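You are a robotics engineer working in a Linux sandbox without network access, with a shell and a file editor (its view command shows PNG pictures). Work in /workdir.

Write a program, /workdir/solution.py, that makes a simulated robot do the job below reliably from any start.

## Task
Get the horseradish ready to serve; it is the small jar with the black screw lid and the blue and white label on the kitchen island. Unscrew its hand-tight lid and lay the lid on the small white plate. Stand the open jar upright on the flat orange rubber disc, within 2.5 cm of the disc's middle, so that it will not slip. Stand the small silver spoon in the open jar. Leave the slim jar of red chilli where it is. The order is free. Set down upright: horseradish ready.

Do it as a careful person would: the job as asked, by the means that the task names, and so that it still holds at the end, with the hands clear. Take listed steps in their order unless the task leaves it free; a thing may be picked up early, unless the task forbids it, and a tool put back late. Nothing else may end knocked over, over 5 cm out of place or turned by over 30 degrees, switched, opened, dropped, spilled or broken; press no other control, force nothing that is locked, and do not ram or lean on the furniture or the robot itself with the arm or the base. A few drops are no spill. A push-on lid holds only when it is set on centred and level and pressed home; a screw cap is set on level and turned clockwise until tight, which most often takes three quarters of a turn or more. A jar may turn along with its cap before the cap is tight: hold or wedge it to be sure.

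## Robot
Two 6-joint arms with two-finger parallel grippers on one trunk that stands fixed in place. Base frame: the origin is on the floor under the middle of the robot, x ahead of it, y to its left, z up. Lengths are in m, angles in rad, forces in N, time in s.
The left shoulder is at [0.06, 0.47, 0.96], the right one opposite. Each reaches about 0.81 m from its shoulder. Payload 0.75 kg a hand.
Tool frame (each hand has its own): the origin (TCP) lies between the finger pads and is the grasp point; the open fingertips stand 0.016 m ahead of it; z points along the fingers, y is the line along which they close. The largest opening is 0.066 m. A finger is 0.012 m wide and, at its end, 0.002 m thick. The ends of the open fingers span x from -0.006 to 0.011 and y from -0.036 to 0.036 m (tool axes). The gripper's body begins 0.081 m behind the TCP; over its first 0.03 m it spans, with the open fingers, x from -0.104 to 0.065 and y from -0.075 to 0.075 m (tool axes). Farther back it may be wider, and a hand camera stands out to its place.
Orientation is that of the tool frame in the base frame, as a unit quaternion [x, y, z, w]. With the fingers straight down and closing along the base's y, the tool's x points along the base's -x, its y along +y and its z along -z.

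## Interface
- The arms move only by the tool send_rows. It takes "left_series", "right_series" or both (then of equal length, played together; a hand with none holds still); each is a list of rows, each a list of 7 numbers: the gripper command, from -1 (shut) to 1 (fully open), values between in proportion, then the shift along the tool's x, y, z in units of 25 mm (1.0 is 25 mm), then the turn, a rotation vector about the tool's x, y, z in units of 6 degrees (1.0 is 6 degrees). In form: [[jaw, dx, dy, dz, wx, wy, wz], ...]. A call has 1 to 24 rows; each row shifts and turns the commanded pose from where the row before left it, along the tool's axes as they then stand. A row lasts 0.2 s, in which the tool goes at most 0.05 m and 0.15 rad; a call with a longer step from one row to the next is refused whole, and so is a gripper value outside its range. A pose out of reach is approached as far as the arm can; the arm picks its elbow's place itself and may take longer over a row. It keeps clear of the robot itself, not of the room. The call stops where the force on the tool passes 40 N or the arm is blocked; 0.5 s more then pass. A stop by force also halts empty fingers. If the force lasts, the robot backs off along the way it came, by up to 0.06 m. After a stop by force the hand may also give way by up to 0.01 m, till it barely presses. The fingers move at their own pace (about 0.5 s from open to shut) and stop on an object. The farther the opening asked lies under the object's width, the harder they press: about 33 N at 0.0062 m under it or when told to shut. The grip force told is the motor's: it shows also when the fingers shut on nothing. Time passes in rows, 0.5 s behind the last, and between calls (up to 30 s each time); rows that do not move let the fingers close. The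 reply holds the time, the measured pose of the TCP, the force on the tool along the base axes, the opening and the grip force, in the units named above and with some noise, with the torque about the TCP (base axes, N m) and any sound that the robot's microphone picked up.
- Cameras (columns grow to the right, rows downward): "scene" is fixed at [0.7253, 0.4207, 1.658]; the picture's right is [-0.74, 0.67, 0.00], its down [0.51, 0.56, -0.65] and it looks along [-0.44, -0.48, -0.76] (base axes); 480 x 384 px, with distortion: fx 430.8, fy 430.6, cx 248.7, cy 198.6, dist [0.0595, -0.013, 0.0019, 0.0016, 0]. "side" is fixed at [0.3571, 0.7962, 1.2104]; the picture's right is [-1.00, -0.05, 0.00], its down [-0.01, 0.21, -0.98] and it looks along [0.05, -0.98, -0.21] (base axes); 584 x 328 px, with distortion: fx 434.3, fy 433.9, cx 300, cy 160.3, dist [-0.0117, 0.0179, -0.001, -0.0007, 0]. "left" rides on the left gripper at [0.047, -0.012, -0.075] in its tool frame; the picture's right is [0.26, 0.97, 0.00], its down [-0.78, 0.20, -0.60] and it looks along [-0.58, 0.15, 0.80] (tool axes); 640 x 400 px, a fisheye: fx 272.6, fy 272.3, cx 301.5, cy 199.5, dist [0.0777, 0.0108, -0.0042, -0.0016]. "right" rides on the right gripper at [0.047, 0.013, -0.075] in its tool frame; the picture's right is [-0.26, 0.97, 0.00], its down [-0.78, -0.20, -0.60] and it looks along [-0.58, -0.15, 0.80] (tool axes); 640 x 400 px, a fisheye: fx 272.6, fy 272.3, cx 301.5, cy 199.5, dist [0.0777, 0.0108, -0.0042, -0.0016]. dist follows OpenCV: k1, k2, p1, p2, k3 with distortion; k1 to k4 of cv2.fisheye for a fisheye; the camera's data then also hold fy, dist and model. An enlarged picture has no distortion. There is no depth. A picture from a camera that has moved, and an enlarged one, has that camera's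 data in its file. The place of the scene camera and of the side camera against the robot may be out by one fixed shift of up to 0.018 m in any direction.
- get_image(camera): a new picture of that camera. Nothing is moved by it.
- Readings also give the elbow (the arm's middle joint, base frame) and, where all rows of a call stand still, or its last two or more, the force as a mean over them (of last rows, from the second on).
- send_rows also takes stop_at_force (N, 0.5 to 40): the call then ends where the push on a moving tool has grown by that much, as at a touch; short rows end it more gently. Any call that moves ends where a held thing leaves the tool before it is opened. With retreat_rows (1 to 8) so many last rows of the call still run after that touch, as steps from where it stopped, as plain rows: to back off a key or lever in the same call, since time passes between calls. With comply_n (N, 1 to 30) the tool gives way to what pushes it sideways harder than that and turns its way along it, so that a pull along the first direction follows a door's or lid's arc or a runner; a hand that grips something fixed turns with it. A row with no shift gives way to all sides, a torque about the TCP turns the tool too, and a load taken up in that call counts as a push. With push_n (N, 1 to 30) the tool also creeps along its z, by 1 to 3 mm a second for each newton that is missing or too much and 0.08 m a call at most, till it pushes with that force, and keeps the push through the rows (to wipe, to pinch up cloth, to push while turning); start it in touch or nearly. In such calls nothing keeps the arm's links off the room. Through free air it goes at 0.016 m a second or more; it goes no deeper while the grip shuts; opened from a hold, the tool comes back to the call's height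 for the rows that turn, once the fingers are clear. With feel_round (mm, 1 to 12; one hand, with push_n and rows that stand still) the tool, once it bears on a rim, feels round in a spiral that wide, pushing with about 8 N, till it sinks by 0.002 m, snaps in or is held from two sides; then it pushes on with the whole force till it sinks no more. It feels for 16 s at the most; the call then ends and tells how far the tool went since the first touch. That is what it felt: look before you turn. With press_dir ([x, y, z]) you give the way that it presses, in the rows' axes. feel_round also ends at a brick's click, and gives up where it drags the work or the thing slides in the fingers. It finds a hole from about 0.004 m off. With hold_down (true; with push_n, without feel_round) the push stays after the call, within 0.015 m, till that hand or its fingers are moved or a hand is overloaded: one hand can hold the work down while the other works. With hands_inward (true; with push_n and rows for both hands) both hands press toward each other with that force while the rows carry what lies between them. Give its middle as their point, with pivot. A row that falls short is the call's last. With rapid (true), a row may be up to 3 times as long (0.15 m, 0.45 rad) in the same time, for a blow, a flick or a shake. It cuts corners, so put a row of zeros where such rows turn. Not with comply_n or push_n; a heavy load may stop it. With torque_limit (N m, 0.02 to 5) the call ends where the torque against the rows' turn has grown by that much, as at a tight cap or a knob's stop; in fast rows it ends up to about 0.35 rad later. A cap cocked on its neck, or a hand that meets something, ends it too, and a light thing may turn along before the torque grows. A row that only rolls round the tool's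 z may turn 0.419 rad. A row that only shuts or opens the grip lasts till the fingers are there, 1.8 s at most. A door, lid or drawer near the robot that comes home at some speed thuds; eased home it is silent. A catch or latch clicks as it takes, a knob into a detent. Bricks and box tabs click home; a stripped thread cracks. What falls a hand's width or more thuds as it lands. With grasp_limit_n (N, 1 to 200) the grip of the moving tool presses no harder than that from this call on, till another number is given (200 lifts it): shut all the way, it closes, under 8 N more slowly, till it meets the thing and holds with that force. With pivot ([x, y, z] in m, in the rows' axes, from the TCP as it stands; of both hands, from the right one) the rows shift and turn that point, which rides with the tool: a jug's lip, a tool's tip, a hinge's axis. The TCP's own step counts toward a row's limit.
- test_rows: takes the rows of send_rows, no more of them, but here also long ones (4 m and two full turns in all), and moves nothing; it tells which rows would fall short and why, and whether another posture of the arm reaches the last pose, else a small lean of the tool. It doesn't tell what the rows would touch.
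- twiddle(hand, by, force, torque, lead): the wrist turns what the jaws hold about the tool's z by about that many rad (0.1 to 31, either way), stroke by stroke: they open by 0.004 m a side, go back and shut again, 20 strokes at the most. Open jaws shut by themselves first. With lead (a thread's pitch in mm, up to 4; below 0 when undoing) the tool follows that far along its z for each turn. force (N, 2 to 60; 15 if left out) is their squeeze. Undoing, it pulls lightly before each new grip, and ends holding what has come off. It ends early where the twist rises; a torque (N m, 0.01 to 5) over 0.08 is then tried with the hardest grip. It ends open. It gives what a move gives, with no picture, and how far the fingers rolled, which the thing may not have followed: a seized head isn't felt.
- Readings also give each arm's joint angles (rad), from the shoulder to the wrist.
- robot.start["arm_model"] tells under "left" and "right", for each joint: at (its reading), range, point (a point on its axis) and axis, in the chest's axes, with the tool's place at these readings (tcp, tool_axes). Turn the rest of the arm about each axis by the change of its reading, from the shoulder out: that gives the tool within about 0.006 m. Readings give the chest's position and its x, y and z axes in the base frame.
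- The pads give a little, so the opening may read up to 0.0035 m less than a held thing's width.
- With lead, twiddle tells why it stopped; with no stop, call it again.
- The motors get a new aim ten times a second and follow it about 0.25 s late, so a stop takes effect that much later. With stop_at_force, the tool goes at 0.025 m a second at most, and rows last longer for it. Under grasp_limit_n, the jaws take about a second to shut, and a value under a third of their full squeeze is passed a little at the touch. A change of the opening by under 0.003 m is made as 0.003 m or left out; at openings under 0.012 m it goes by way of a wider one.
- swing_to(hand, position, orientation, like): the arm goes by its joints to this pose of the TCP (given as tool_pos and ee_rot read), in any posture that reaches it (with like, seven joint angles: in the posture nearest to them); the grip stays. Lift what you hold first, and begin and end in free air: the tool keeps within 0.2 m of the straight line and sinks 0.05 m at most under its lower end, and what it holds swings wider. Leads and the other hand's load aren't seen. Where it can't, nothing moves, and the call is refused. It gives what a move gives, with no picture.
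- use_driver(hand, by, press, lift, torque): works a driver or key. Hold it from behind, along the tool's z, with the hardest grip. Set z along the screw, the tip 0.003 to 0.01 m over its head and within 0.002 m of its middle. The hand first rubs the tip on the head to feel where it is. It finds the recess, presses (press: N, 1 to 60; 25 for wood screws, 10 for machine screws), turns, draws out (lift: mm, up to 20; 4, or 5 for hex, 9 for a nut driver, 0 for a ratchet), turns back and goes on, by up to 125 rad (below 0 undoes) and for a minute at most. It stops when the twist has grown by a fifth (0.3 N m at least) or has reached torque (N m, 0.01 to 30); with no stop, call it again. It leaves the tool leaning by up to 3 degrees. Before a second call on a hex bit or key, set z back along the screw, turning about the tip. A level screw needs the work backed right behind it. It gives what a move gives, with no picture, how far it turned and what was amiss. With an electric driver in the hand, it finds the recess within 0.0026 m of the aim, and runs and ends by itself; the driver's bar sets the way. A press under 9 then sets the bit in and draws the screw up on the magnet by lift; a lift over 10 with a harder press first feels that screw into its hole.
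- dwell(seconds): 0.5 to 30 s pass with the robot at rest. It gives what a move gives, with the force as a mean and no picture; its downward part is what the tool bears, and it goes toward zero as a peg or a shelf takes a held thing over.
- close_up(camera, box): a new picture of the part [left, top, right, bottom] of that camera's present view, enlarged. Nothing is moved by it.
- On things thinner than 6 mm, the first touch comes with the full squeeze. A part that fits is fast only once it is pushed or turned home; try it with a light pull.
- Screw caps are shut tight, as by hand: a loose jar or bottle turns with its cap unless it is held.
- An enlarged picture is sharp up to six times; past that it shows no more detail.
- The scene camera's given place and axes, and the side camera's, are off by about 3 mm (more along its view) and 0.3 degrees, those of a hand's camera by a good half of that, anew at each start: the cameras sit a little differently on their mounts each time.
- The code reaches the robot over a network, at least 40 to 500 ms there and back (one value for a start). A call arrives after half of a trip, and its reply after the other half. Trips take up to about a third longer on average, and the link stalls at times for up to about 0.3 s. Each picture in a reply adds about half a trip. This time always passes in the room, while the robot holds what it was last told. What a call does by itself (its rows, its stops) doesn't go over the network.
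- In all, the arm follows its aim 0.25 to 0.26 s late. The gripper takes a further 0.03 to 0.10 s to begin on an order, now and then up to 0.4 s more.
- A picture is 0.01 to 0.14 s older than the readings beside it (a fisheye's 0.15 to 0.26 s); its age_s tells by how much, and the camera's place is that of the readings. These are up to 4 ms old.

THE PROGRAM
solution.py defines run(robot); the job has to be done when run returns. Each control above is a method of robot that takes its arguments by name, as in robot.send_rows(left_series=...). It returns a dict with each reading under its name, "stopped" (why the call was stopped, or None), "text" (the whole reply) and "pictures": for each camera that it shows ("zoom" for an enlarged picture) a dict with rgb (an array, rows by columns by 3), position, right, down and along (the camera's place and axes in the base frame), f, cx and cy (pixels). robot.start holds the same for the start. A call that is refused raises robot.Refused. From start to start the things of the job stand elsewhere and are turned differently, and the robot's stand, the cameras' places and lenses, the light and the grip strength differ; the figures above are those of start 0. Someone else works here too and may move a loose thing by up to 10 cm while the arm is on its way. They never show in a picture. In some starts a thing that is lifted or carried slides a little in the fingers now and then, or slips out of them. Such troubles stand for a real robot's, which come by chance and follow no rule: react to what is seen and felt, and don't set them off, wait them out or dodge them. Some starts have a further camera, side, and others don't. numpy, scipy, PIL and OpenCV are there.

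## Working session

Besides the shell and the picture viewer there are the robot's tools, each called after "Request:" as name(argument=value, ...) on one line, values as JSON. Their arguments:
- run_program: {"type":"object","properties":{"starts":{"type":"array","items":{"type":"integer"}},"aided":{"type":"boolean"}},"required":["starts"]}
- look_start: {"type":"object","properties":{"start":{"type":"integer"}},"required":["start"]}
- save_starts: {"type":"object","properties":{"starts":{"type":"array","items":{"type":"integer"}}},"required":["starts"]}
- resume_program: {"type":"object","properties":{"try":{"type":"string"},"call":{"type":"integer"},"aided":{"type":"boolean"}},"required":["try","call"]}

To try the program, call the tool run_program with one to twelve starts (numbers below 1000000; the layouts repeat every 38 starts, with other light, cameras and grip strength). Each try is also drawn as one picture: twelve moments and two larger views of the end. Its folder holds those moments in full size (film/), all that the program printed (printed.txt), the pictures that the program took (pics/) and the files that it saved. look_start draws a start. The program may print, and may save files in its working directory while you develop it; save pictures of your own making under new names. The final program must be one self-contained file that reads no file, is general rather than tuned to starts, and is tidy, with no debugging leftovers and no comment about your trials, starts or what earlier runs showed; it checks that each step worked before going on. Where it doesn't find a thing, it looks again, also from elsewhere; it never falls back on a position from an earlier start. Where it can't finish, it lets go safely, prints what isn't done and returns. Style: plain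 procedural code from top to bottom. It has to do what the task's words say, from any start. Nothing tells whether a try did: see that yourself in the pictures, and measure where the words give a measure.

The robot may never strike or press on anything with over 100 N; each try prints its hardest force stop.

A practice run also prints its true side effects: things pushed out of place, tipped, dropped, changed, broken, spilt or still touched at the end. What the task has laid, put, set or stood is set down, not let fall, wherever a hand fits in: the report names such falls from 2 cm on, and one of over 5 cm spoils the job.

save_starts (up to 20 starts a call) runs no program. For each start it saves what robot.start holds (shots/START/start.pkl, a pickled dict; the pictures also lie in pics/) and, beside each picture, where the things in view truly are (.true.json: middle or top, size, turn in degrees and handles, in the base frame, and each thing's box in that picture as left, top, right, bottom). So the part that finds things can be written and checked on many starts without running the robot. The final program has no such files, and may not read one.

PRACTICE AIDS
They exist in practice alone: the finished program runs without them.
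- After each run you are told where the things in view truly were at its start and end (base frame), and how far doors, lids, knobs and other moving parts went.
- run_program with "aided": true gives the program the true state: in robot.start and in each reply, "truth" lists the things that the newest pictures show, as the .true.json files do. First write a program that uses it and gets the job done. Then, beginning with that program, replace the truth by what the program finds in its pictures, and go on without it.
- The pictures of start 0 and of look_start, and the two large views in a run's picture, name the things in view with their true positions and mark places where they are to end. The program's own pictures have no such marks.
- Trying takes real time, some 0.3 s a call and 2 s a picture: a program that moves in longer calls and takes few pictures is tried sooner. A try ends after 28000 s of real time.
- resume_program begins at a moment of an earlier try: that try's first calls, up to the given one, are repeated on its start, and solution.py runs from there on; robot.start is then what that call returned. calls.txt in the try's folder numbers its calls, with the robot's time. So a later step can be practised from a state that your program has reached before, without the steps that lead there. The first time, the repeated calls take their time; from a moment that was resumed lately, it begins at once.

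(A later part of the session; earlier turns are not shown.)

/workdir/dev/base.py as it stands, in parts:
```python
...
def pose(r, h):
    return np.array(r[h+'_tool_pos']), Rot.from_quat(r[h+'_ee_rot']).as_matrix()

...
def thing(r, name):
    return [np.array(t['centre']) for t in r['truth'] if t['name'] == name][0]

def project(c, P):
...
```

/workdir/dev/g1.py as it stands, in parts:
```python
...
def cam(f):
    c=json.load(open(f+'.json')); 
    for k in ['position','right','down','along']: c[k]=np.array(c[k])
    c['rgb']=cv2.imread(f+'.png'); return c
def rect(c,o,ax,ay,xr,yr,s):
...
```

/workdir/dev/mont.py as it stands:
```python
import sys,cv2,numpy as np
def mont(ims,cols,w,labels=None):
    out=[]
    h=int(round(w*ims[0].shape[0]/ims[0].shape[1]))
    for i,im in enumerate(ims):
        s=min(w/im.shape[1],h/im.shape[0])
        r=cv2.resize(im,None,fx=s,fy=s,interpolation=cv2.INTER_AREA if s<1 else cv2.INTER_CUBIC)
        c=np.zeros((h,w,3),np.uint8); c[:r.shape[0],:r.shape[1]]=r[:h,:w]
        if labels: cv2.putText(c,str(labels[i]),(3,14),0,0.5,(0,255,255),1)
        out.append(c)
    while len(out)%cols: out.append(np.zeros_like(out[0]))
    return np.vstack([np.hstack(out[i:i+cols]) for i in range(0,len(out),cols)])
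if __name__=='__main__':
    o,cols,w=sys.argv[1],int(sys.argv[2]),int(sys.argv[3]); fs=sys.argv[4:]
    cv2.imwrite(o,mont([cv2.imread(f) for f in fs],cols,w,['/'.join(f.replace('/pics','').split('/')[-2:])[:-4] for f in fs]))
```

```bash
cd /workdir; cat > dev/t1.py <<'E'
from vis import *
from mont import mont
ims=[]
for h in ('left','right'):
    A=[]
    for s in range(40):
        d=pickle.load(open(f'/workdir/shots/{s}/start.pkl','rb')); c=d['pictures'][h]; A.append(c['rgb'])
        if s==0:
            p,R=pose(d,h); c0=c
            print(h,R.T@(c['position']-p),[R.T@c[k] for k in('right','down','along')])
    A=np.array(A)
    m=np.median(A,0).astype('u1')[...,::-1]
    m=(255*(m/255.)**.6).astype('u1')
    for (x0,y0) in ((165,100),(345,130)) if h=='left' else ((175,130),(355,100)):
        z=cv2.resize(m[y0:y0+100,x0:x0+80],None,fx=5,fy=5,interpolation=cv2.INTER_CUBIC)
        for sg in (-1,1):
            for P in [(-6,33,16),(11,33,16),(-6,36,16),(11,36,16),(0,33,0)]:
                u=(project(c0,(np.array(P)*[1,sg,1]/1000)@R.T+p)-[x0,y0]+.5)*5
                cv2.circle(z,tuple(u.astype(int)),2,(0,255,0),-1)
        ims.append(z)
    # shift of the tips from start to start
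    g=A.astype('f4').mean(3)
    for (x0,y0) in ((190,110),(370,150)) if h=='left' else ((195,150),(372,110)):
        ref=cv2.GaussianBlur(np.median(g,0),(0,0),1)[y0:y0+40,x0:x0+40]; o=[]
        for k in range(40):
            r=cv2.matchTemplate(g[k][y0-12:y0+52,x0-12:x0+52],ref,cv2.TM_CCOEFF_NORMED); o.append(np.array(cv2.minMaxLoc(r)[3])-12)
        o=np.array(o); print(h,'dx',o[:,0],'\n dy',o[:,1])
cv2.imwrite('m1.png',np.hstack(ims))
E
cd dev; python3 t1.py
```

```text
left [ 0.0473 -0.0127 -0.0757] [array([0.2543, 0.9671, 0.0005]), array([-0.7749,  0.2042, -0.5982]), array([-0.5786,  0.1517,  0.8014])]
left dx [-1  5 -1  0 -3  3  1  3 -6  1 -2  0 -3  0  0  1  7  4 -1  3  3  2 -2  2  4  0  0 -1 -1  2  3 -5 -3 -1  7  3  1 -2  0  2] 
 dy [ 5 -3 -1 -5  2 -4  2 -3 -1 -2 -2 -2 -3 -3 -4 -2  2  3  2  2  5  2  3  4  1  2 -3 -1  0 -2 -3  1 -4  3  1  0  2 -2 -9  5]
left dx [ 0  5 -2  4 -2  1 -1  4 -5  3 -6  5 -2  1  4  3  2 -2 -1 -2 -2 -5 -2  4 -1  0  2  3  0  2  0 -3 -4  4  2 -1  2 -1  5 -2] 
 dy [ 5 -4  1 -2  2 11  4 -1  0 -2 -3  1 -1 -3 -4  1  2  2  2  1  6  1  3  5  0  3 12  2  2 -4 -2  4 -2  6  1  1  2  0 -6  0]
right [ 0.0475  0.0124 -0.0758] [array([-0.2564,  0.9665, -0.0006]), array([-0.7749, -0.206 , -0.5974]), array([-0.5776, -0.1528,  0.8018])]
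right dx [ 0  7 -3 -1 -2  2  2 -7  1  0 -8  0 -1  3 -3  1  4  4 -2  0  1 -5  1 -1 -3  7 -1  1  3  2  0  1 -3  0 -2  0 -1  0  1 -5] 
 dy [ 3 -1  0  2  0  8  4 -4  2  3 -1 -1 -4  5  0 -2 -2 -1  5  4  0 -6  3 -1 -4  2  6  3  3 -3 -2 -1  3 -2  0  4  0 -3  0  1]
right dx [ -2   6   1   1   4 -12  -8  -3  -1 -12  -5   3   1   0  -1   3   4   6  -4   0   3   1  -1   1   0  10   4  12  -3   3  -7   4   3  -2  -4   2  12  -5  -1  -3] 
 dy [  4   0   1   3  -1  12  12  -6   1  12  -3  -2  -6   5  -5  -3  -8  -3   4   2   0  -7   2  -2  -4   1   0 -12   5  -4   0  -1   1   0   0  -3  12  -2   1   0]
```

View /workdir/dev/m1.png

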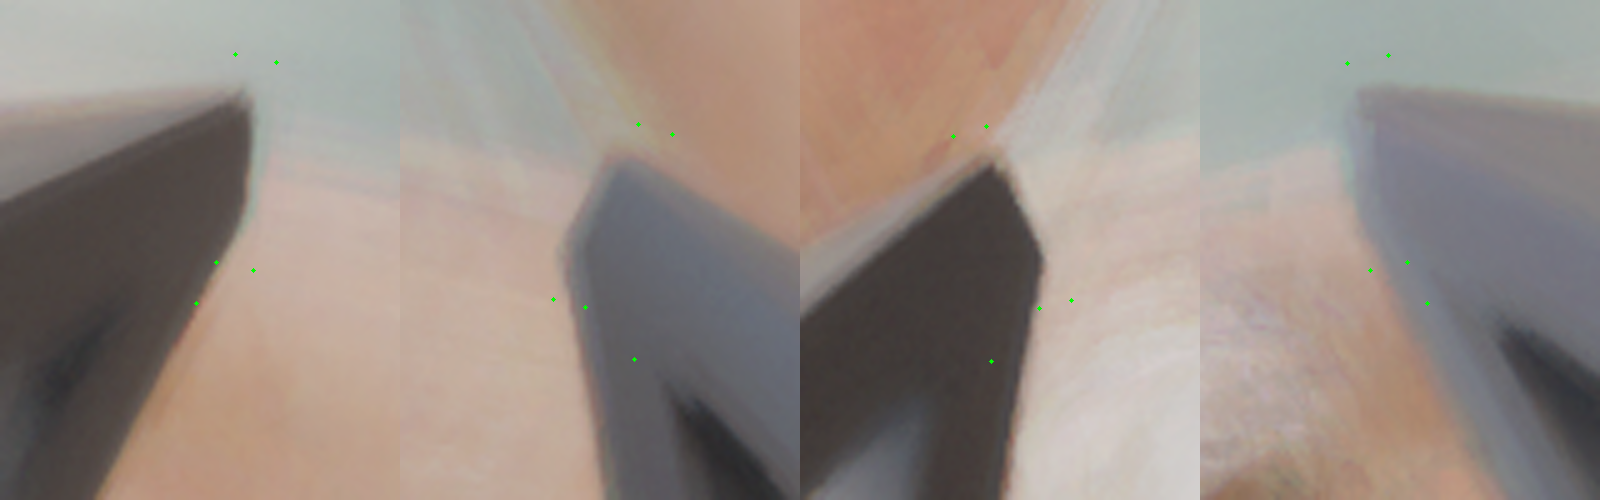

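```bash
cd /workdir; cat > dev/g2.py <<'E'
import sys; sys.path.insert(0,'/workdir/dev')
from g1 import *
a=rect(cam('runs/003_start0/pics/002_zoom'),np.array([0.47,.19,.905]),np.array([0,-1.,0]),np.array([-1.,0,0]),(-.09,.09),(-.03,.03),8000)
cv2.imwrite('dev/m1.png',a)
E
python3 dev/g2.py
```

```text
(no output)
```

View /workdir/dev/m1.png

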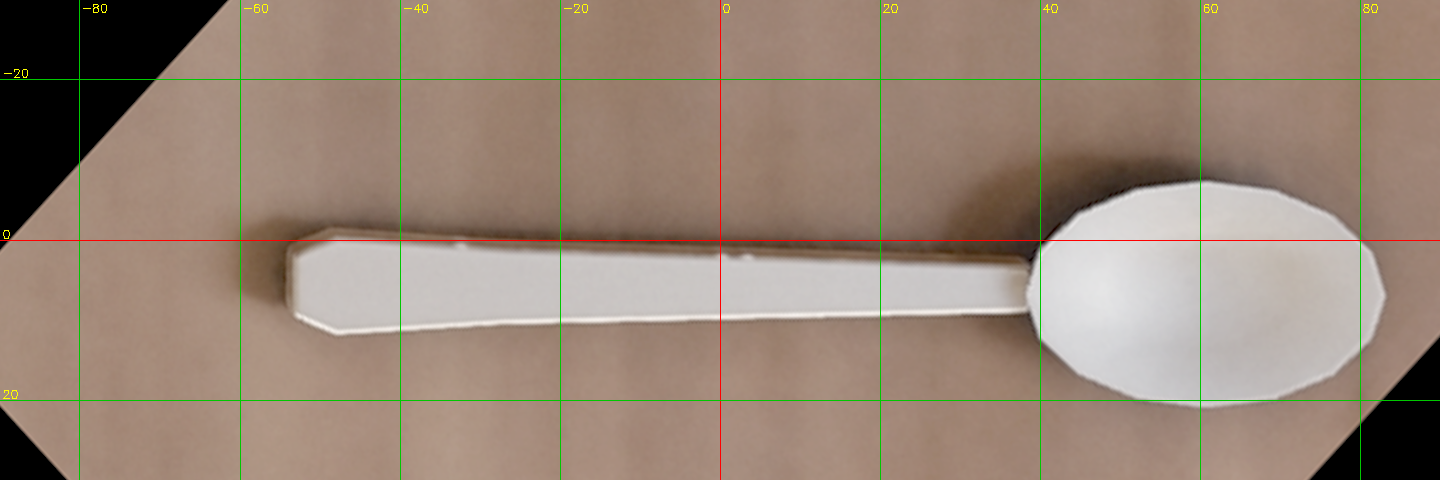

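```bash
mkdir -p /workdir/src; cd /workdir; cat > src/a_head.py <<'E'
"""Get the horseradish ready: lid on the plate, open jar on the disc, spoon in the jar.

The left hand holds the jar from the side while the right hand unscrews the lid and
lays it on the plate. The left hand then stands the jar on the disc and the spoon in it.

Things are found by fitting their outlines to the pictures. One filter keeps the poses
of the things together with the error of each hand's readings, so that every picture
also tells where the hand truly is. Poses are 4 x 4 matrices; lengths are in m.
"""
import cv2
import numpy as np
from scipy.ndimage import gaussian_filter1d, map_coordinates
from scipy.spatial.transform import Rotation

DEG = np.pi / 180
UP = np.array([0.0, 0.0, 1.0])
HANDS = ("left", "right")
TABLE = 0.9                                  # height of the worktop
WORK_AREA = ((0.28, 0.88), (-0.58, 0.58))    # x and y range in which things are sought
FULL_OPENING = 0.066

# Round things as rings of (radius, height over the thing's foot).
LID = ((0.0250, 0.0005), (0.0247, 0.0105), (0.0228, 0.013))
LID_SEAT = 0.076
JAR_BODY = ((0.0275, 0.001), (0.030, 0.005), (0.030, 0.060))
JAR_MOUTH = ((0.0225, 0.085),)
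DISC = ((0.046, 0.0), (0.046, 0.003))
PLATE = ((0.095, 0.0215),)
PLATE_WELL = 0.005
# Half of the spoon's outline as (along, across, height), the bowl toward +x.
SPOON = [(0.0455 + 0.022 * np.cos(a), 0.014 * np.sin(a), 0.0055) for a in np.linspace(0, 2.92, 14)]
SPOON += [(-0.042, 0.0048, 0.003), (-0.0625, 0.0058, 0.003), (-0.0675, 0.0035, 0.003)]
# Two convex pieces that cover a fully open finger (mm, tool axes).
FINGER = (((-5, 32, 16), (10, 32, 16), (10, 37, 16), (19, 35, -20), (19, 56, -20), (-30, 37, -40), (-30, 61, -40)),
          ((19, 36, -20), (19, 58, -20), (29, 37, -33), (29, 62, -33), (26, 38, -60), (26, 62, -60),
           (-30, 37, -40), (-30, 61, -40), (-22, 38, -78), (20, 62, -78), (20, 38, -78)))

BODIES = HANDS + ("scene", "jar", "lid", "plate", "disc", "spoon")
SLOT = {name: slice(6 * i, 6 * i + 6) for i, name in enumerate(BODIES)}


class Trouble(Exception):
    """The job cannot be carried on."""


# ---------------------------------------------------------------- geometry

def turn(vector):
    return Rotation.from_rotvec(vector).as_matrix()


def turn_between(a, b):
    """The rotation vector, in the base axes, that takes pose a's axes to pose b's."""
    return Rotation.from_matrix(b[:3, :3] @ a[:3, :3].T).as_rotvec()


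def frame(position, axes=np.eye(3)):
    pose = np.eye(4)
    pose[:3, :3], pose[:3, 3] = axes, position
    return pose


def nudged(pose, change):
    """The pose shifted by change[:3] and turned about its own origin by change[3:]."""
    return frame(pose[:3, 3] + change[:3], turn(change[3:]) @ pose[:3, :3])


def shifted(pose, shift):
    return frame(pose[:3, 3] + shift, pose[:3, :3])


def placed(pose, points):
    return np.asarray(points) @ pose[:3, :3].T + pose[:3, 3]


def level(heading):
    return np.array([np.cos(heading), np.sin(heading), 0.0])


def heading_of(vector):
    return np.arctan2(vector[1], vector[0])


def pointing(heading, pitch, roll=0.0):
    """Tool axes with the fingers along a heading, pitched down, closing on a level line."""
    z = level(heading) * np.cos(pitch) - UP * np.sin(pitch)
    y = level(heading + np.pi / 2)
    return np.column_stack([np.cross(y, z), y, z]) @ turn(UP * roll)


def ring(radius, height, count=120):
    angles = np.arange(count) * 2 * np.pi / count
    return np.stack([radius * np.cos(angles), radius * np.sin(angles), np.full(count, height)], 1)


E
cat > src/b_vision.py <<'E'
# ---------------------------------------------------------------- pictures

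def pixels(view, points):
    """Where points, given in the camera's frame, lie in its picture."""
    x, y, z = np.moveaxis(points, -1, 0)
    k = view.get("dist")
    if view.get("model") == "fisheye":
        off_axis = np.hypot(x, y) + 1e-12
        angle = np.arctan2(off_axis, z)
        a2 = np.minimum(angle, 1.5) ** 2
        scale = angle * (1 + a2 * (k[0] + a2 * (k[1] + a2 * (k[2] + a2 * k[3])))) / off_axis
        a, b = x * scale, y * scale
    else:
        a, b = x / np.maximum(z, 1e-3), y / np.maximum(z, 1e-3)
        if k is not None:
            r2 = np.minimum(a * a + b * b, 2.0)
            scale = 1 + r2 * (k[0] + r2 * (k[1] + r2 * k[4]))
            a, b = (a * scale + 2 * k[2] * a * b + k[3] * (r2 + 2 * a * a),
                    b * scale + 2 * k[3] * a * b + k[2] * (r2 + 2 * b * b))
    return np.stack([view["cx"] + view["f"] * a, view["cy"] + view.get("fy", view["f"]) * b], -1)


def sample(image, spots, order=1):
    """The image's values at pixel spots; 0 outside it for order 0."""
    mode = "nearest" if order else "constant"
    return map_coordinates(image, [spots[..., 1], spots[..., 0]], order=order, mode=mode)


def make_view(s, camera, picture):
    """A picture with its camera's pose, its usable pixels and the cues that mark each thing."""
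    view = dict(picture, camera=camera)
    view["pose"] = frame(picture["position"], np.column_stack([picture[k] for k in ("right", "down", "along")]))
    height, width = picture["rgb"].shape[:2]
    hidden = np.zeros((height, width), np.uint8)
    if camera in HANDS:
        columns, rows = np.meshgrid(np.arange(width), np.arange(height))
        hidden[np.hypot(columns - view["cx"], rows - view["cy"]) > 1.2 * view["f"]] = 1
        tool = np.linalg.inv(view["pose"]) @ reading(s, camera)
        inward = np.array([0, (FULL_OPENING - opening(s, camera)) / 2, 0])
        for side in (1, -1):
            for piece in FINGER:
                corners = (np.array(piece) / 1000 - inward) * [1, side, 1]
                wire = np.vstack([np.linspace(a, b, 6) for a in corners for b in corners])
                spots = np.clip(pixels(view, placed(tool, wire)), -3000, 3000).astype(np.int32)
                cv2.fillConvexPoly(hidden, cv2.convexHull(spots), 1)
        hidden = cv2.dilate(hidden, np.ones((9, 9), np.uint8))
    view["usable"] = hidden == 0
    rgb = cv2.GaussianBlur(picture["rgb"].astype(np.float32), (0, 0), 0.7)
    red, green, blue = cv2.split(rgb)
    view["cue"] = {
        "dark": -np.sqrt(rgb.mean(2) + 10) / 6,
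        "orange": 4 * (red - green) / (red + green + 20),
        "white": blue / 100,
        "silver": 3 * (blue - red) / (blue + red + 20) + blue / 200,
        "glass": np.sqrt(rgb + 10) / 6,
    }
    return view


def contour(view, pose, points, count, hull):
    """Evenly spread points of a closed outline and their outward normals in the picture."""
    spots = pixels(view, placed(pose, points))
    if hull:
        points = points[cv2.convexHull(spots.astype(np.float32), returnPoints=False)[:, 0]]
    points = np.vstack([points, points[:1]])
    spots = pixels(view, placed(pose, points))
    run_length = np.r_[0, np.cumsum(np.linalg.norm(np.diff(spots, axis=0), axis=1))]
    marks = np.linspace(0, run_length[-1], count, endpoint=False)

    def at(offset):
        return np.stack([np.interp((marks + offset) % run_length[-1], run_length, c) for c in points.T], 1)

    along = pixels(view, placed(pose, at(1.5))) - pixels(view, placed(pose, at(-1.5)))
    normals = along[:, ::-1] * [1, -1] / (np.linalg.norm(along, axis=1)[:, None] + 1e-9)
    return at(0), normals * np.sign(cv2.contourArea(spots.astype(np.float32), True))


def outline(view, shape, pose):
    """A shape's outline as seen at a pose in the camera's frame: parts of (cue, points, normals)."""
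    def round_part(cue, rings, count, lift=0.0):
        points = np.vstack([ring(radius, height + lift) for radius, height in rings])
        return (cue,) + contour(view, pose, points, count, len(rings) > 1)

    if shape == "plate":
        return [round_part("white", PLATE, 80)]
    if shape == "disc":
        return [round_part("orange", DISC, 50)]
    if shape == "lid":
        return [round_part("dark", LID, 50)]
    if shape == "spoon":
        half = np.array(SPOON)
        return [("silver",) + contour(view, pose, np.vstack([half, half[:0:-1] * [1, -1, 1]]), 70, False)]
    _, points, normals = round_part("glass", JAR_BODY, 50)
    low = points[:, 2] < 0.056
    top = round_part("dark", LID, 50, LID_SEAT) if shape == "shut jar" else round_part("glass", JAR_MOUTH, 40)
    return [top, ("glass", points[low], normals[low])]


def edges(view, cue, spots, normals, reach):
    """The strongest edge near each spot along its normal; which were found; which could be seen."""
    steps = np.arange(-reach - 2, reach + 2.01, 0.5)
    lines = spots[:, None] + normals[:, None] * steps[None, :, None]
    sideways = normals[:, None, ::-1] * [1, -1]
    slopes = [gaussian_filter1d(sum(sample(layer, lines + k * sideways) for k in (-1, 0, 1)) / 3, 1.5, 1, order=1)
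              for layer in cv2.split(view["cue"][cue])]
    strength = 2 * (np.sqrt(np.mean(np.square(slopes), 0)) if cue == "glass" else -slopes[0])
    usable = sample(view["usable"], lines, 0)
    best = (strength * usable * np.exp(-0.5 * (steps / reach) ** 2))[:, 4:-4].argmax(1) + 4
    index = np.arange(len(spots))
    before, peak, after = (strength[index, best + k] for k in (-1, 0, 1))
    offset = steps[best] + 0.25 * np.clip((after - before) / np.maximum(2 * peak - before - after, 1e-6), -1, 1)
    found = usable[index, best - 3] & usable[index, best + 3] & (peak > 0.03) & (peak >= np.maximum(before, after))
    return spots + normals * offset[:, None], found, sample(view["usable"], spots, 0)


def solve(misses, information, start, softness):
    """Robust least squares under a Gaussian prior about zero; gives the change and its information."""
    change = start.copy()
    for _ in range(5):
        miss = misses(change)
        slope = np.stack([(misses(change + 1e-5 * unit) - miss) / 1e-5 for unit in np.eye(len(change))], 1)
        weighted = slope.T / (1 + (miss / softness) ** 2)
        gained = weighted @ slope
        change -= np.linalg.solve(gained + information, weighted @ miss + information @ change)
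    return change, gained


def slide_to_edges(view, shape, pose, slack):
    """The pose shifted, by up to slack, to where the outline lies best on the picture's edges."""
    distance = np.linalg.norm(pose[:3, 3])
    ray = pose[:3, 3] / distance
    across = np.cross(ray, [0, 1, 0.01])
    across /= np.linalg.norm(across)
    step = max(1.5 * distance / view["f"], slack / 14)
    span = np.arange(-np.ceil(slack / step), np.ceil(slack / step) + 1) * step
    depths = np.arange(-3, 4) * min(slack / 3, 0.04 * distance)
    shifts = np.stack(np.meshgrid(span, span, depths), -1).reshape(-1, 3) @ [across, np.cross(ray, across), ray]
    blur = max(1.0, 0.7 * step * view["f"] / distance)
    score = -0.1 * (np.linalg.norm(shifts, axis=1) / slack) ** 2
    for cue, points, normals in outline(view, shape, pose):
        spots = pixels(view, placed(pose, points)[None] + shifts[:, None])
        slopes = [sample(cv2.Sobel(layer, -1, 1, 0), spots) * normals[:, 0] +
                  sample(cv2.Sobel(layer, -1, 0, 1), spots) * normals[:, 1]
                  for layer in cv2.split(cv2.GaussianBlur(view["cue"][cue], (0, 0), blur))]
        strength = np.mean(np.abs(slopes), 0) if cue == "glass" else -slopes[0]
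        score += (np.tanh(strength * blur * 0.8) * sample(view["usable"], spots, 0)).mean(1)
    return shifted(pose, shifts[score.argmax()])


def trace(view, shape, guess, slack, wobble):
    """Fit a shape to the picture near a guessed pose in the camera's frame; None if it is not there."""
    guess = slide_to_edges(view, shape, guess, slack)
    information = np.diag(np.repeat([slack / 2, wobble], 3) ** -2.0)
    change = np.zeros(6)
    for reach in (6, 4, 3, 2, 2):
        pose = nudged(guess, change)
        parts = []
        for cue, points, normals in outline(view, shape, pose):
            spots, found, seen = edges(view, cue, pixels(view, placed(pose, points)), normals, reach)
            parts.append((points[found], spots[found], normals[found], seen))
        points, spots, normals = (np.vstack([part[k] for part in parts]) for k in range(3))
        if len(points) < 12:
            return None

        def misses(trial):
            return np.sum((pixels(view, placed(nudged(guess, trial), points)) - spots) * normals, 1)

        change, _ = solve(misses, information, change, reach / 3)
    pose = nudged(guess, change)
    close = np.abs(misses(change)) < 1.0
    seen = parts[0][3]
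    quality = close[:len(parts[0][0])].sum() / max(seen.sum(), 1)
    return {"pose": pose, "points": points, "spots": spots, "normals": normals,
            "quality": quality, "seen": seen.mean(), "colour": colour(view, shape, pose)}


def colour(view, shape, pose):
    """The middling red, green and blue of a shape's face."""
    if shape == "spoon":
        points = ring(0.007, 0.004, 24) + [0.0455, 0, 0]
    else:
        radius, height = {"plate": (0.08, 0.018), "disc": (0.038, 0.003), "lid": (0.016, 0.008)}.get(
            shape, (0.016, LID_SEAT + 0.008))
        points = ring(radius, height, 48)
    spots = pixels(view, placed(pose, points))
    spots = spots[sample(view["usable"], spots, 0)]
    if not len(spots):
        return np.full(3, np.nan)
    return np.array([np.median(sample(layer, spots)) for layer in cv2.split(view["rgb"])], float)


def candidates(view, shape, camera_pose, foot):
    """Likely poses of a shape with its foot at a given height, best first, from a plan view."""
    cue, radius, height, gap, full = {
        "plate": ("white", 0.095, 0.021, 0.014, 0.5), "disc": ("orange", 0.046, 0.003, 0.012, 0.5),
        "lid": ("dark", 0.025, 0.007, 0.011, 0.8), "shut jar": ("dark", 0.025, LID_SEAT + 0.007, 0.011, 0.8),
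        "spoon": ("silver", 0.0, 0.004, 0.0, 0.4)}[shape]
    if shape == "spoon":
        middle = np.array([(x, 0, 0) for x in np.linspace(-0.055, 0.015, 6)])
        bowl = np.array([level(a) for a in np.linspace(-2.2, 2.2, 8)])
        inner = np.vstack([middle, middle, bowl * [0.013, 0.007, 0] + [0.0455, 0, 0]])
        outer = np.vstack([middle + [0, 0.012, 0], middle - [0, 0.012, 0], bowl * [0.032, 0.021, 0] + [0.0455, 0, 0]])
        headings = np.arange(60) * 6 * DEG
    else:
        inner = np.vstack([ring(radius - gap, 0, 16), ring(0.3 * radius, 0, 16)])
        outer = np.vstack([ring(radius + gap, 0, 16)] * 2)
        headings = [0.0]
    cell, border = 0.0025, 48
    xs, ys = (np.arange(low - border * cell, high + border * cell, cell) for low, high in WORK_AREA)
    plan = np.stack(np.broadcast_arrays(xs[:, None], ys[None], foot + height), -1)
    spots = pixels(view, placed(np.linalg.inv(camera_pose), plan))
    values = np.where(sample(view["usable"], spots, 0), sample(view["cue"][cue], spots), np.nan) / np.float32(full)

    def moved_plan(point):
        i, j = np.round(point[:2] / cell).astype(int) + border
        return values[i:i + len(xs) - 2 * border, j:j + len(ys) - 2 * border]

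    scores = []
    for heading in headings:
        axes = turn(UP * heading)
        contrast = np.array([moved_plan(axes @ a) - moved_plan(axes @ b) for a, b in zip(inner, outer)])
        known = np.isfinite(contrast).sum(0)
        scores.append(np.nansum(np.clip(contrast, -1, 1), 0) / np.maximum(known, 0.75 * len(inner)))
    which, score = np.argmax(scores, 0), cv2.GaussianBlur(np.max(scores, 0).astype(np.float32), (0, 0), 0.7)
    found = []
    while len(found) < 3 and score.max() > 0.4:
        i, j = np.unravel_index(score.argmax(), score.shape)
        found.append(frame([xs[i + border], ys[j + border], foot], turn(UP * headings[which[i, j]])))
        cv2.circle(score, (int(j), int(i)), int(max(radius, 0.035) / cell), 0, -1)
    return found


E
cat > src/d_read.py <<'E'
def reading(s, hand):
    """The tool's pose as the motors tell it."""
    return frame(s["reply"][hand + "_tool_pos"], Rotation.from_quat(s["reply"][hand + "_ee_rot"]).as_matrix())


def opening(s, hand):
    return s["reply"][hand + "_opening"]


E
cat > dev/d1.py <<'E'
import pickle,json,glob,time,sys
exec(''.join(open('/workdir/src/'+f).read() for f in ('a_head.py','b_vision.py','d_read.py')))
np.set_printoptions(precision=3,suppress=True,linewidth=200)
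def truth(s):
    T={}
    for f in glob.glob(f'/workdir/shots/{s%38}/pics/*.true.json'):
        for t in json.load(open(f))['things']: T[t['name']]=np.array(t.get('centre',t.get('top')))
    J=T['horseradish jar']*[1,1,0]+[0,0,.9]
    return {'shut jar':J,'plate':J+[.07,-.14,0],'disc':T['rubber jar ring']*[1,1,0]+[0,0,.9],'spoon':J+[.05,.29,0]}
if __name__=='__main__':
    out=[]
    for st in range(40):
        d=pickle.load(open(f'/workdir/shots/{st}/start.pkl','rb')); T=truth(st)
        for cam in ('scene','left','right'):
            v=make_view({'reply':d},cam,d['pictures'][cam])
            for shape in T:
                for k,c in enumerate(candidates(v,shape,v['pose'],TABLE)):
                    f=trace(v,shape,np.linalg.inv(v['pose'])@c,0.015,4*DEG)
                    if f is None: continue
                    W=v['pose']@f['pose']
                    out.append((st,cam,shape,k,np.linalg.norm((c[:3,3]-T[shape])[:2]),f['quality'],f['seen'],f['colour'],W[:3,3]-c[:3,3],heading_of(W[:3,0])/DEG))
    pickle.dump(out,open('/workdir/dev/d1.pkl','wb'))
E
cd dev; time python3 d1.py; python3 - <<'E'
import pickle,numpy as np
np.set_printoptions(precision=2,suppress=True,linewidth=200)
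o=pickle.load(open('d1.pkl','rb'))
for shape in ('shut jar','plate','disc','spoon'):
    for cam in ('scene','left','right'):
        t=[x for x in o if x[1]==cam and x[2]==shape and x[4]<.045 and x[3]==0]
        f=[x for x in o if x[1]==cam and x[2]==shape and x[4]>=.06]
        if t:
            C=np.array([x[7] for x in t])
            print(shape,cam,'true',len(t),'q',np.sort([x[5] for x in t])[:8],'seen',np.sort([x[6] for x in t])[:3],'R',np.nanpercentile(C[:,0],[0,50,100]),'G/R',np.nanpercentile(C[:,1]/C[:,0],[0,50,100]),'B/R',np.nanpercentile(C[:,2]/C[:,0],[0,50,100]))
        f.sort(key=lambda x:-x[5])
        print('     false',len(f),[(x[0],x[3],round(float(x[5]),2),round(float(x[6]),2),np.nan_to_num(x[7]).astype(int).tolist()) for x in f[:4]])
E
```

```text
shut jar scene true 31 q [0.44 0.48 0.56 0.6  0.6  0.62 0.64 0.68] seen [1. 1. 1.] R [ 11.  33. 138.] G/R [0.8  1.   1.14] B/R [0.83 1.19 1.45]
     false 41 [(29, 1, 0.56, 1.0, [113, 107, 105]), (22, 1, 0.5, 1.0, [126, 114, 110]), (6, 1, 0.48, 1.0, [47, 48, 58]), (5, 1, 0.44, 1.0, [54, 37, 24])]
     false 74 [(19, 2, 0.66, 1.0, [53, 33, 25]), (21, 0, 0.6, 1.0, [38, 25, 17]), (4, 2, 0.58, 1.0, [49, 34, 24]), (8, 2, 0.58, 1.0, [40, 28, 19])]
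shut jar right true 32 q [0.53 0.62 0.64 0.64 0.66 0.67 0.68 0.69] seen [0.38 0.5  0.52] R [ 5.    9.75 20.  ] G/R [0.5  0.81 1.14] B/R [0.4  0.89 1.57]
     false 28 [(23, 1, 0.7, 0.46, [68, 61, 56]), (17, 1, 0.52, 1.0, [117, 104, 97]), (22, 1, 0.52, 1.0, [148, 133, 123]), (30, 2, 0.5, 1.0, [115, 104, 94])]
plate scene true 28 q [0.5  0.51 0.53 0.55 0.59 0.61 0.64 0.65] seen [0.76 0.82 1.  ] R [148.5  194.25 253.5 ] G/R [0.94 1.   1.09] B/R [0.89 1.   1.14]
     false 45 [(6, 2, 0.45, 1.0, [119, 93, 83]), (6, 1, 0.29, 1.0, [69, 82, 85]), (39, 2, 0.29, 1.0, [204, 175, 171]), (5, 1, 0.28, 1.0, [175, 162, 152])]
     false 5 [(15, 2, 0.23, 1.0, [168, 142, 124]), (3, 0, 0.19, 0.78, [170, 128, 103]), (38, 1, 0.19, 1.0, [174, 141, 123]), (26, 2, 0.17, 1.0, [158, 132, 118])]
plate right true 35 q [0.48 0.7  0.75 0.76 0.79 0.79 0.8  0.81] seen [0.56 0.62 0.64] R [177. 204. 232.] G/R [0.78 0.99 1.07] B/R [0.68 1.   1.1 ]
     false 12 [(17, 1, 0.29, 0.69, [212, 203, 196]), (22, 1, 0.28, 0.66, [199, 189, 185]), (31, 2, 0.27, 0.69, [190, 182, 176]), (21, 2, 0.27, 0.61, [208, 205, 206])]
disc scene true 40 q [0.76 0.82 0.86 0.88 0.9  0.9  0.9  0.92] seen [1. 1. 1.] R [126.   172.25 217.  ] G/R [0.34 0.44 0.67] B/R [0.   0.21 0.63]
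     false 27 [(32, 2, 0.78, 1.0, [78, 53, 17]), (22, 1, 0.6, 1.0, [98, 62, 48]), (8, 2, 0.54, 1.0, [102, 65, 49]), (12, 1, 0.46, 1.0, [86, 55, 42])]
disc left true 26 q [0.58 0.64 0.82 0.84 0.88 0.9  0.9  0.9 ] seen [0.42 0.52 0.52] R [157.   191.75 233.  ] G/R [0.35 0.41 0.49] B/R [0.   0.05 0.24]
     false 19 [(23, 1, 0.52, 0.84, [105, 70, 55]), (15, 1, 0.34, 1.0, [149, 79, 58]), (26, 1, 0.32, 1.0, [152, 105, 90]), (16, 1, 0.3, 1.0, [177, 120, 104])]
disc right true 8 q [0.65 0.71 0.73 0.86 0.94 0.96 1.   1.  ] seen [0.52 0.56 0.6 ] R [151. 169. 218.] G/R [0.36 0.39 0.44] B/R [0.01 0.02 0.13]
     false 2 [(36, 0, 0.28, 1.0, [63, 39, 25]), (23, 2, 0.22, 1.0, [128, 91, 67])]
spoon scene true 40 q [0.61 0.64 0.67 0.69 0.7  0.7  0.71 0.71] seen [1. 1. 1.] R [143.   178.75 228.5 ] G/R [0.91 0.98 1.07] B/R [0.86 0.98 1.12]
     false 76 [(28, 1, 0.62, 0.8, [147, 122, 108]), (19, 1, 0.6, 1.0, [134, 115, 107]), (15, 1, 0.58, 0.86, [141, 130, 124]), (12, 1, 0.57, 1.0, [147, 126, 120])]
spoon left true 39 q [0.49 0.49 0.5  0.51 0.55 0.56 0.57 0.57] seen [0.64 0.7  0.7 ] R [128.5 152.5 194.5] G/R [0.84 0.93 1.  ] B/R [0.77 0.88 1.01]
     false 70 [(33, 2, 0.51, 0.84, [188, 185, 171]), (4, 2, 0.49, 1.0, [207, 183, 163]), (32, 1, 0.48, 0.8, [181, 179, 164]), (9, 1, 0.47, 1.0, [199, 148, 147])]
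     false 101 [(11, 0, 0.52, 0.83, [97, 110, 111]), (14, 1, 0.51, 0.79, [94, 105, 101]), (26, 1, 0.49, 0.81, [105, 121, 121]), (31, 0, 0.48, 0.83, [127, 139, 138])]
real	1m56.336s
user	1m46.176s
sys	0m10.207s
```

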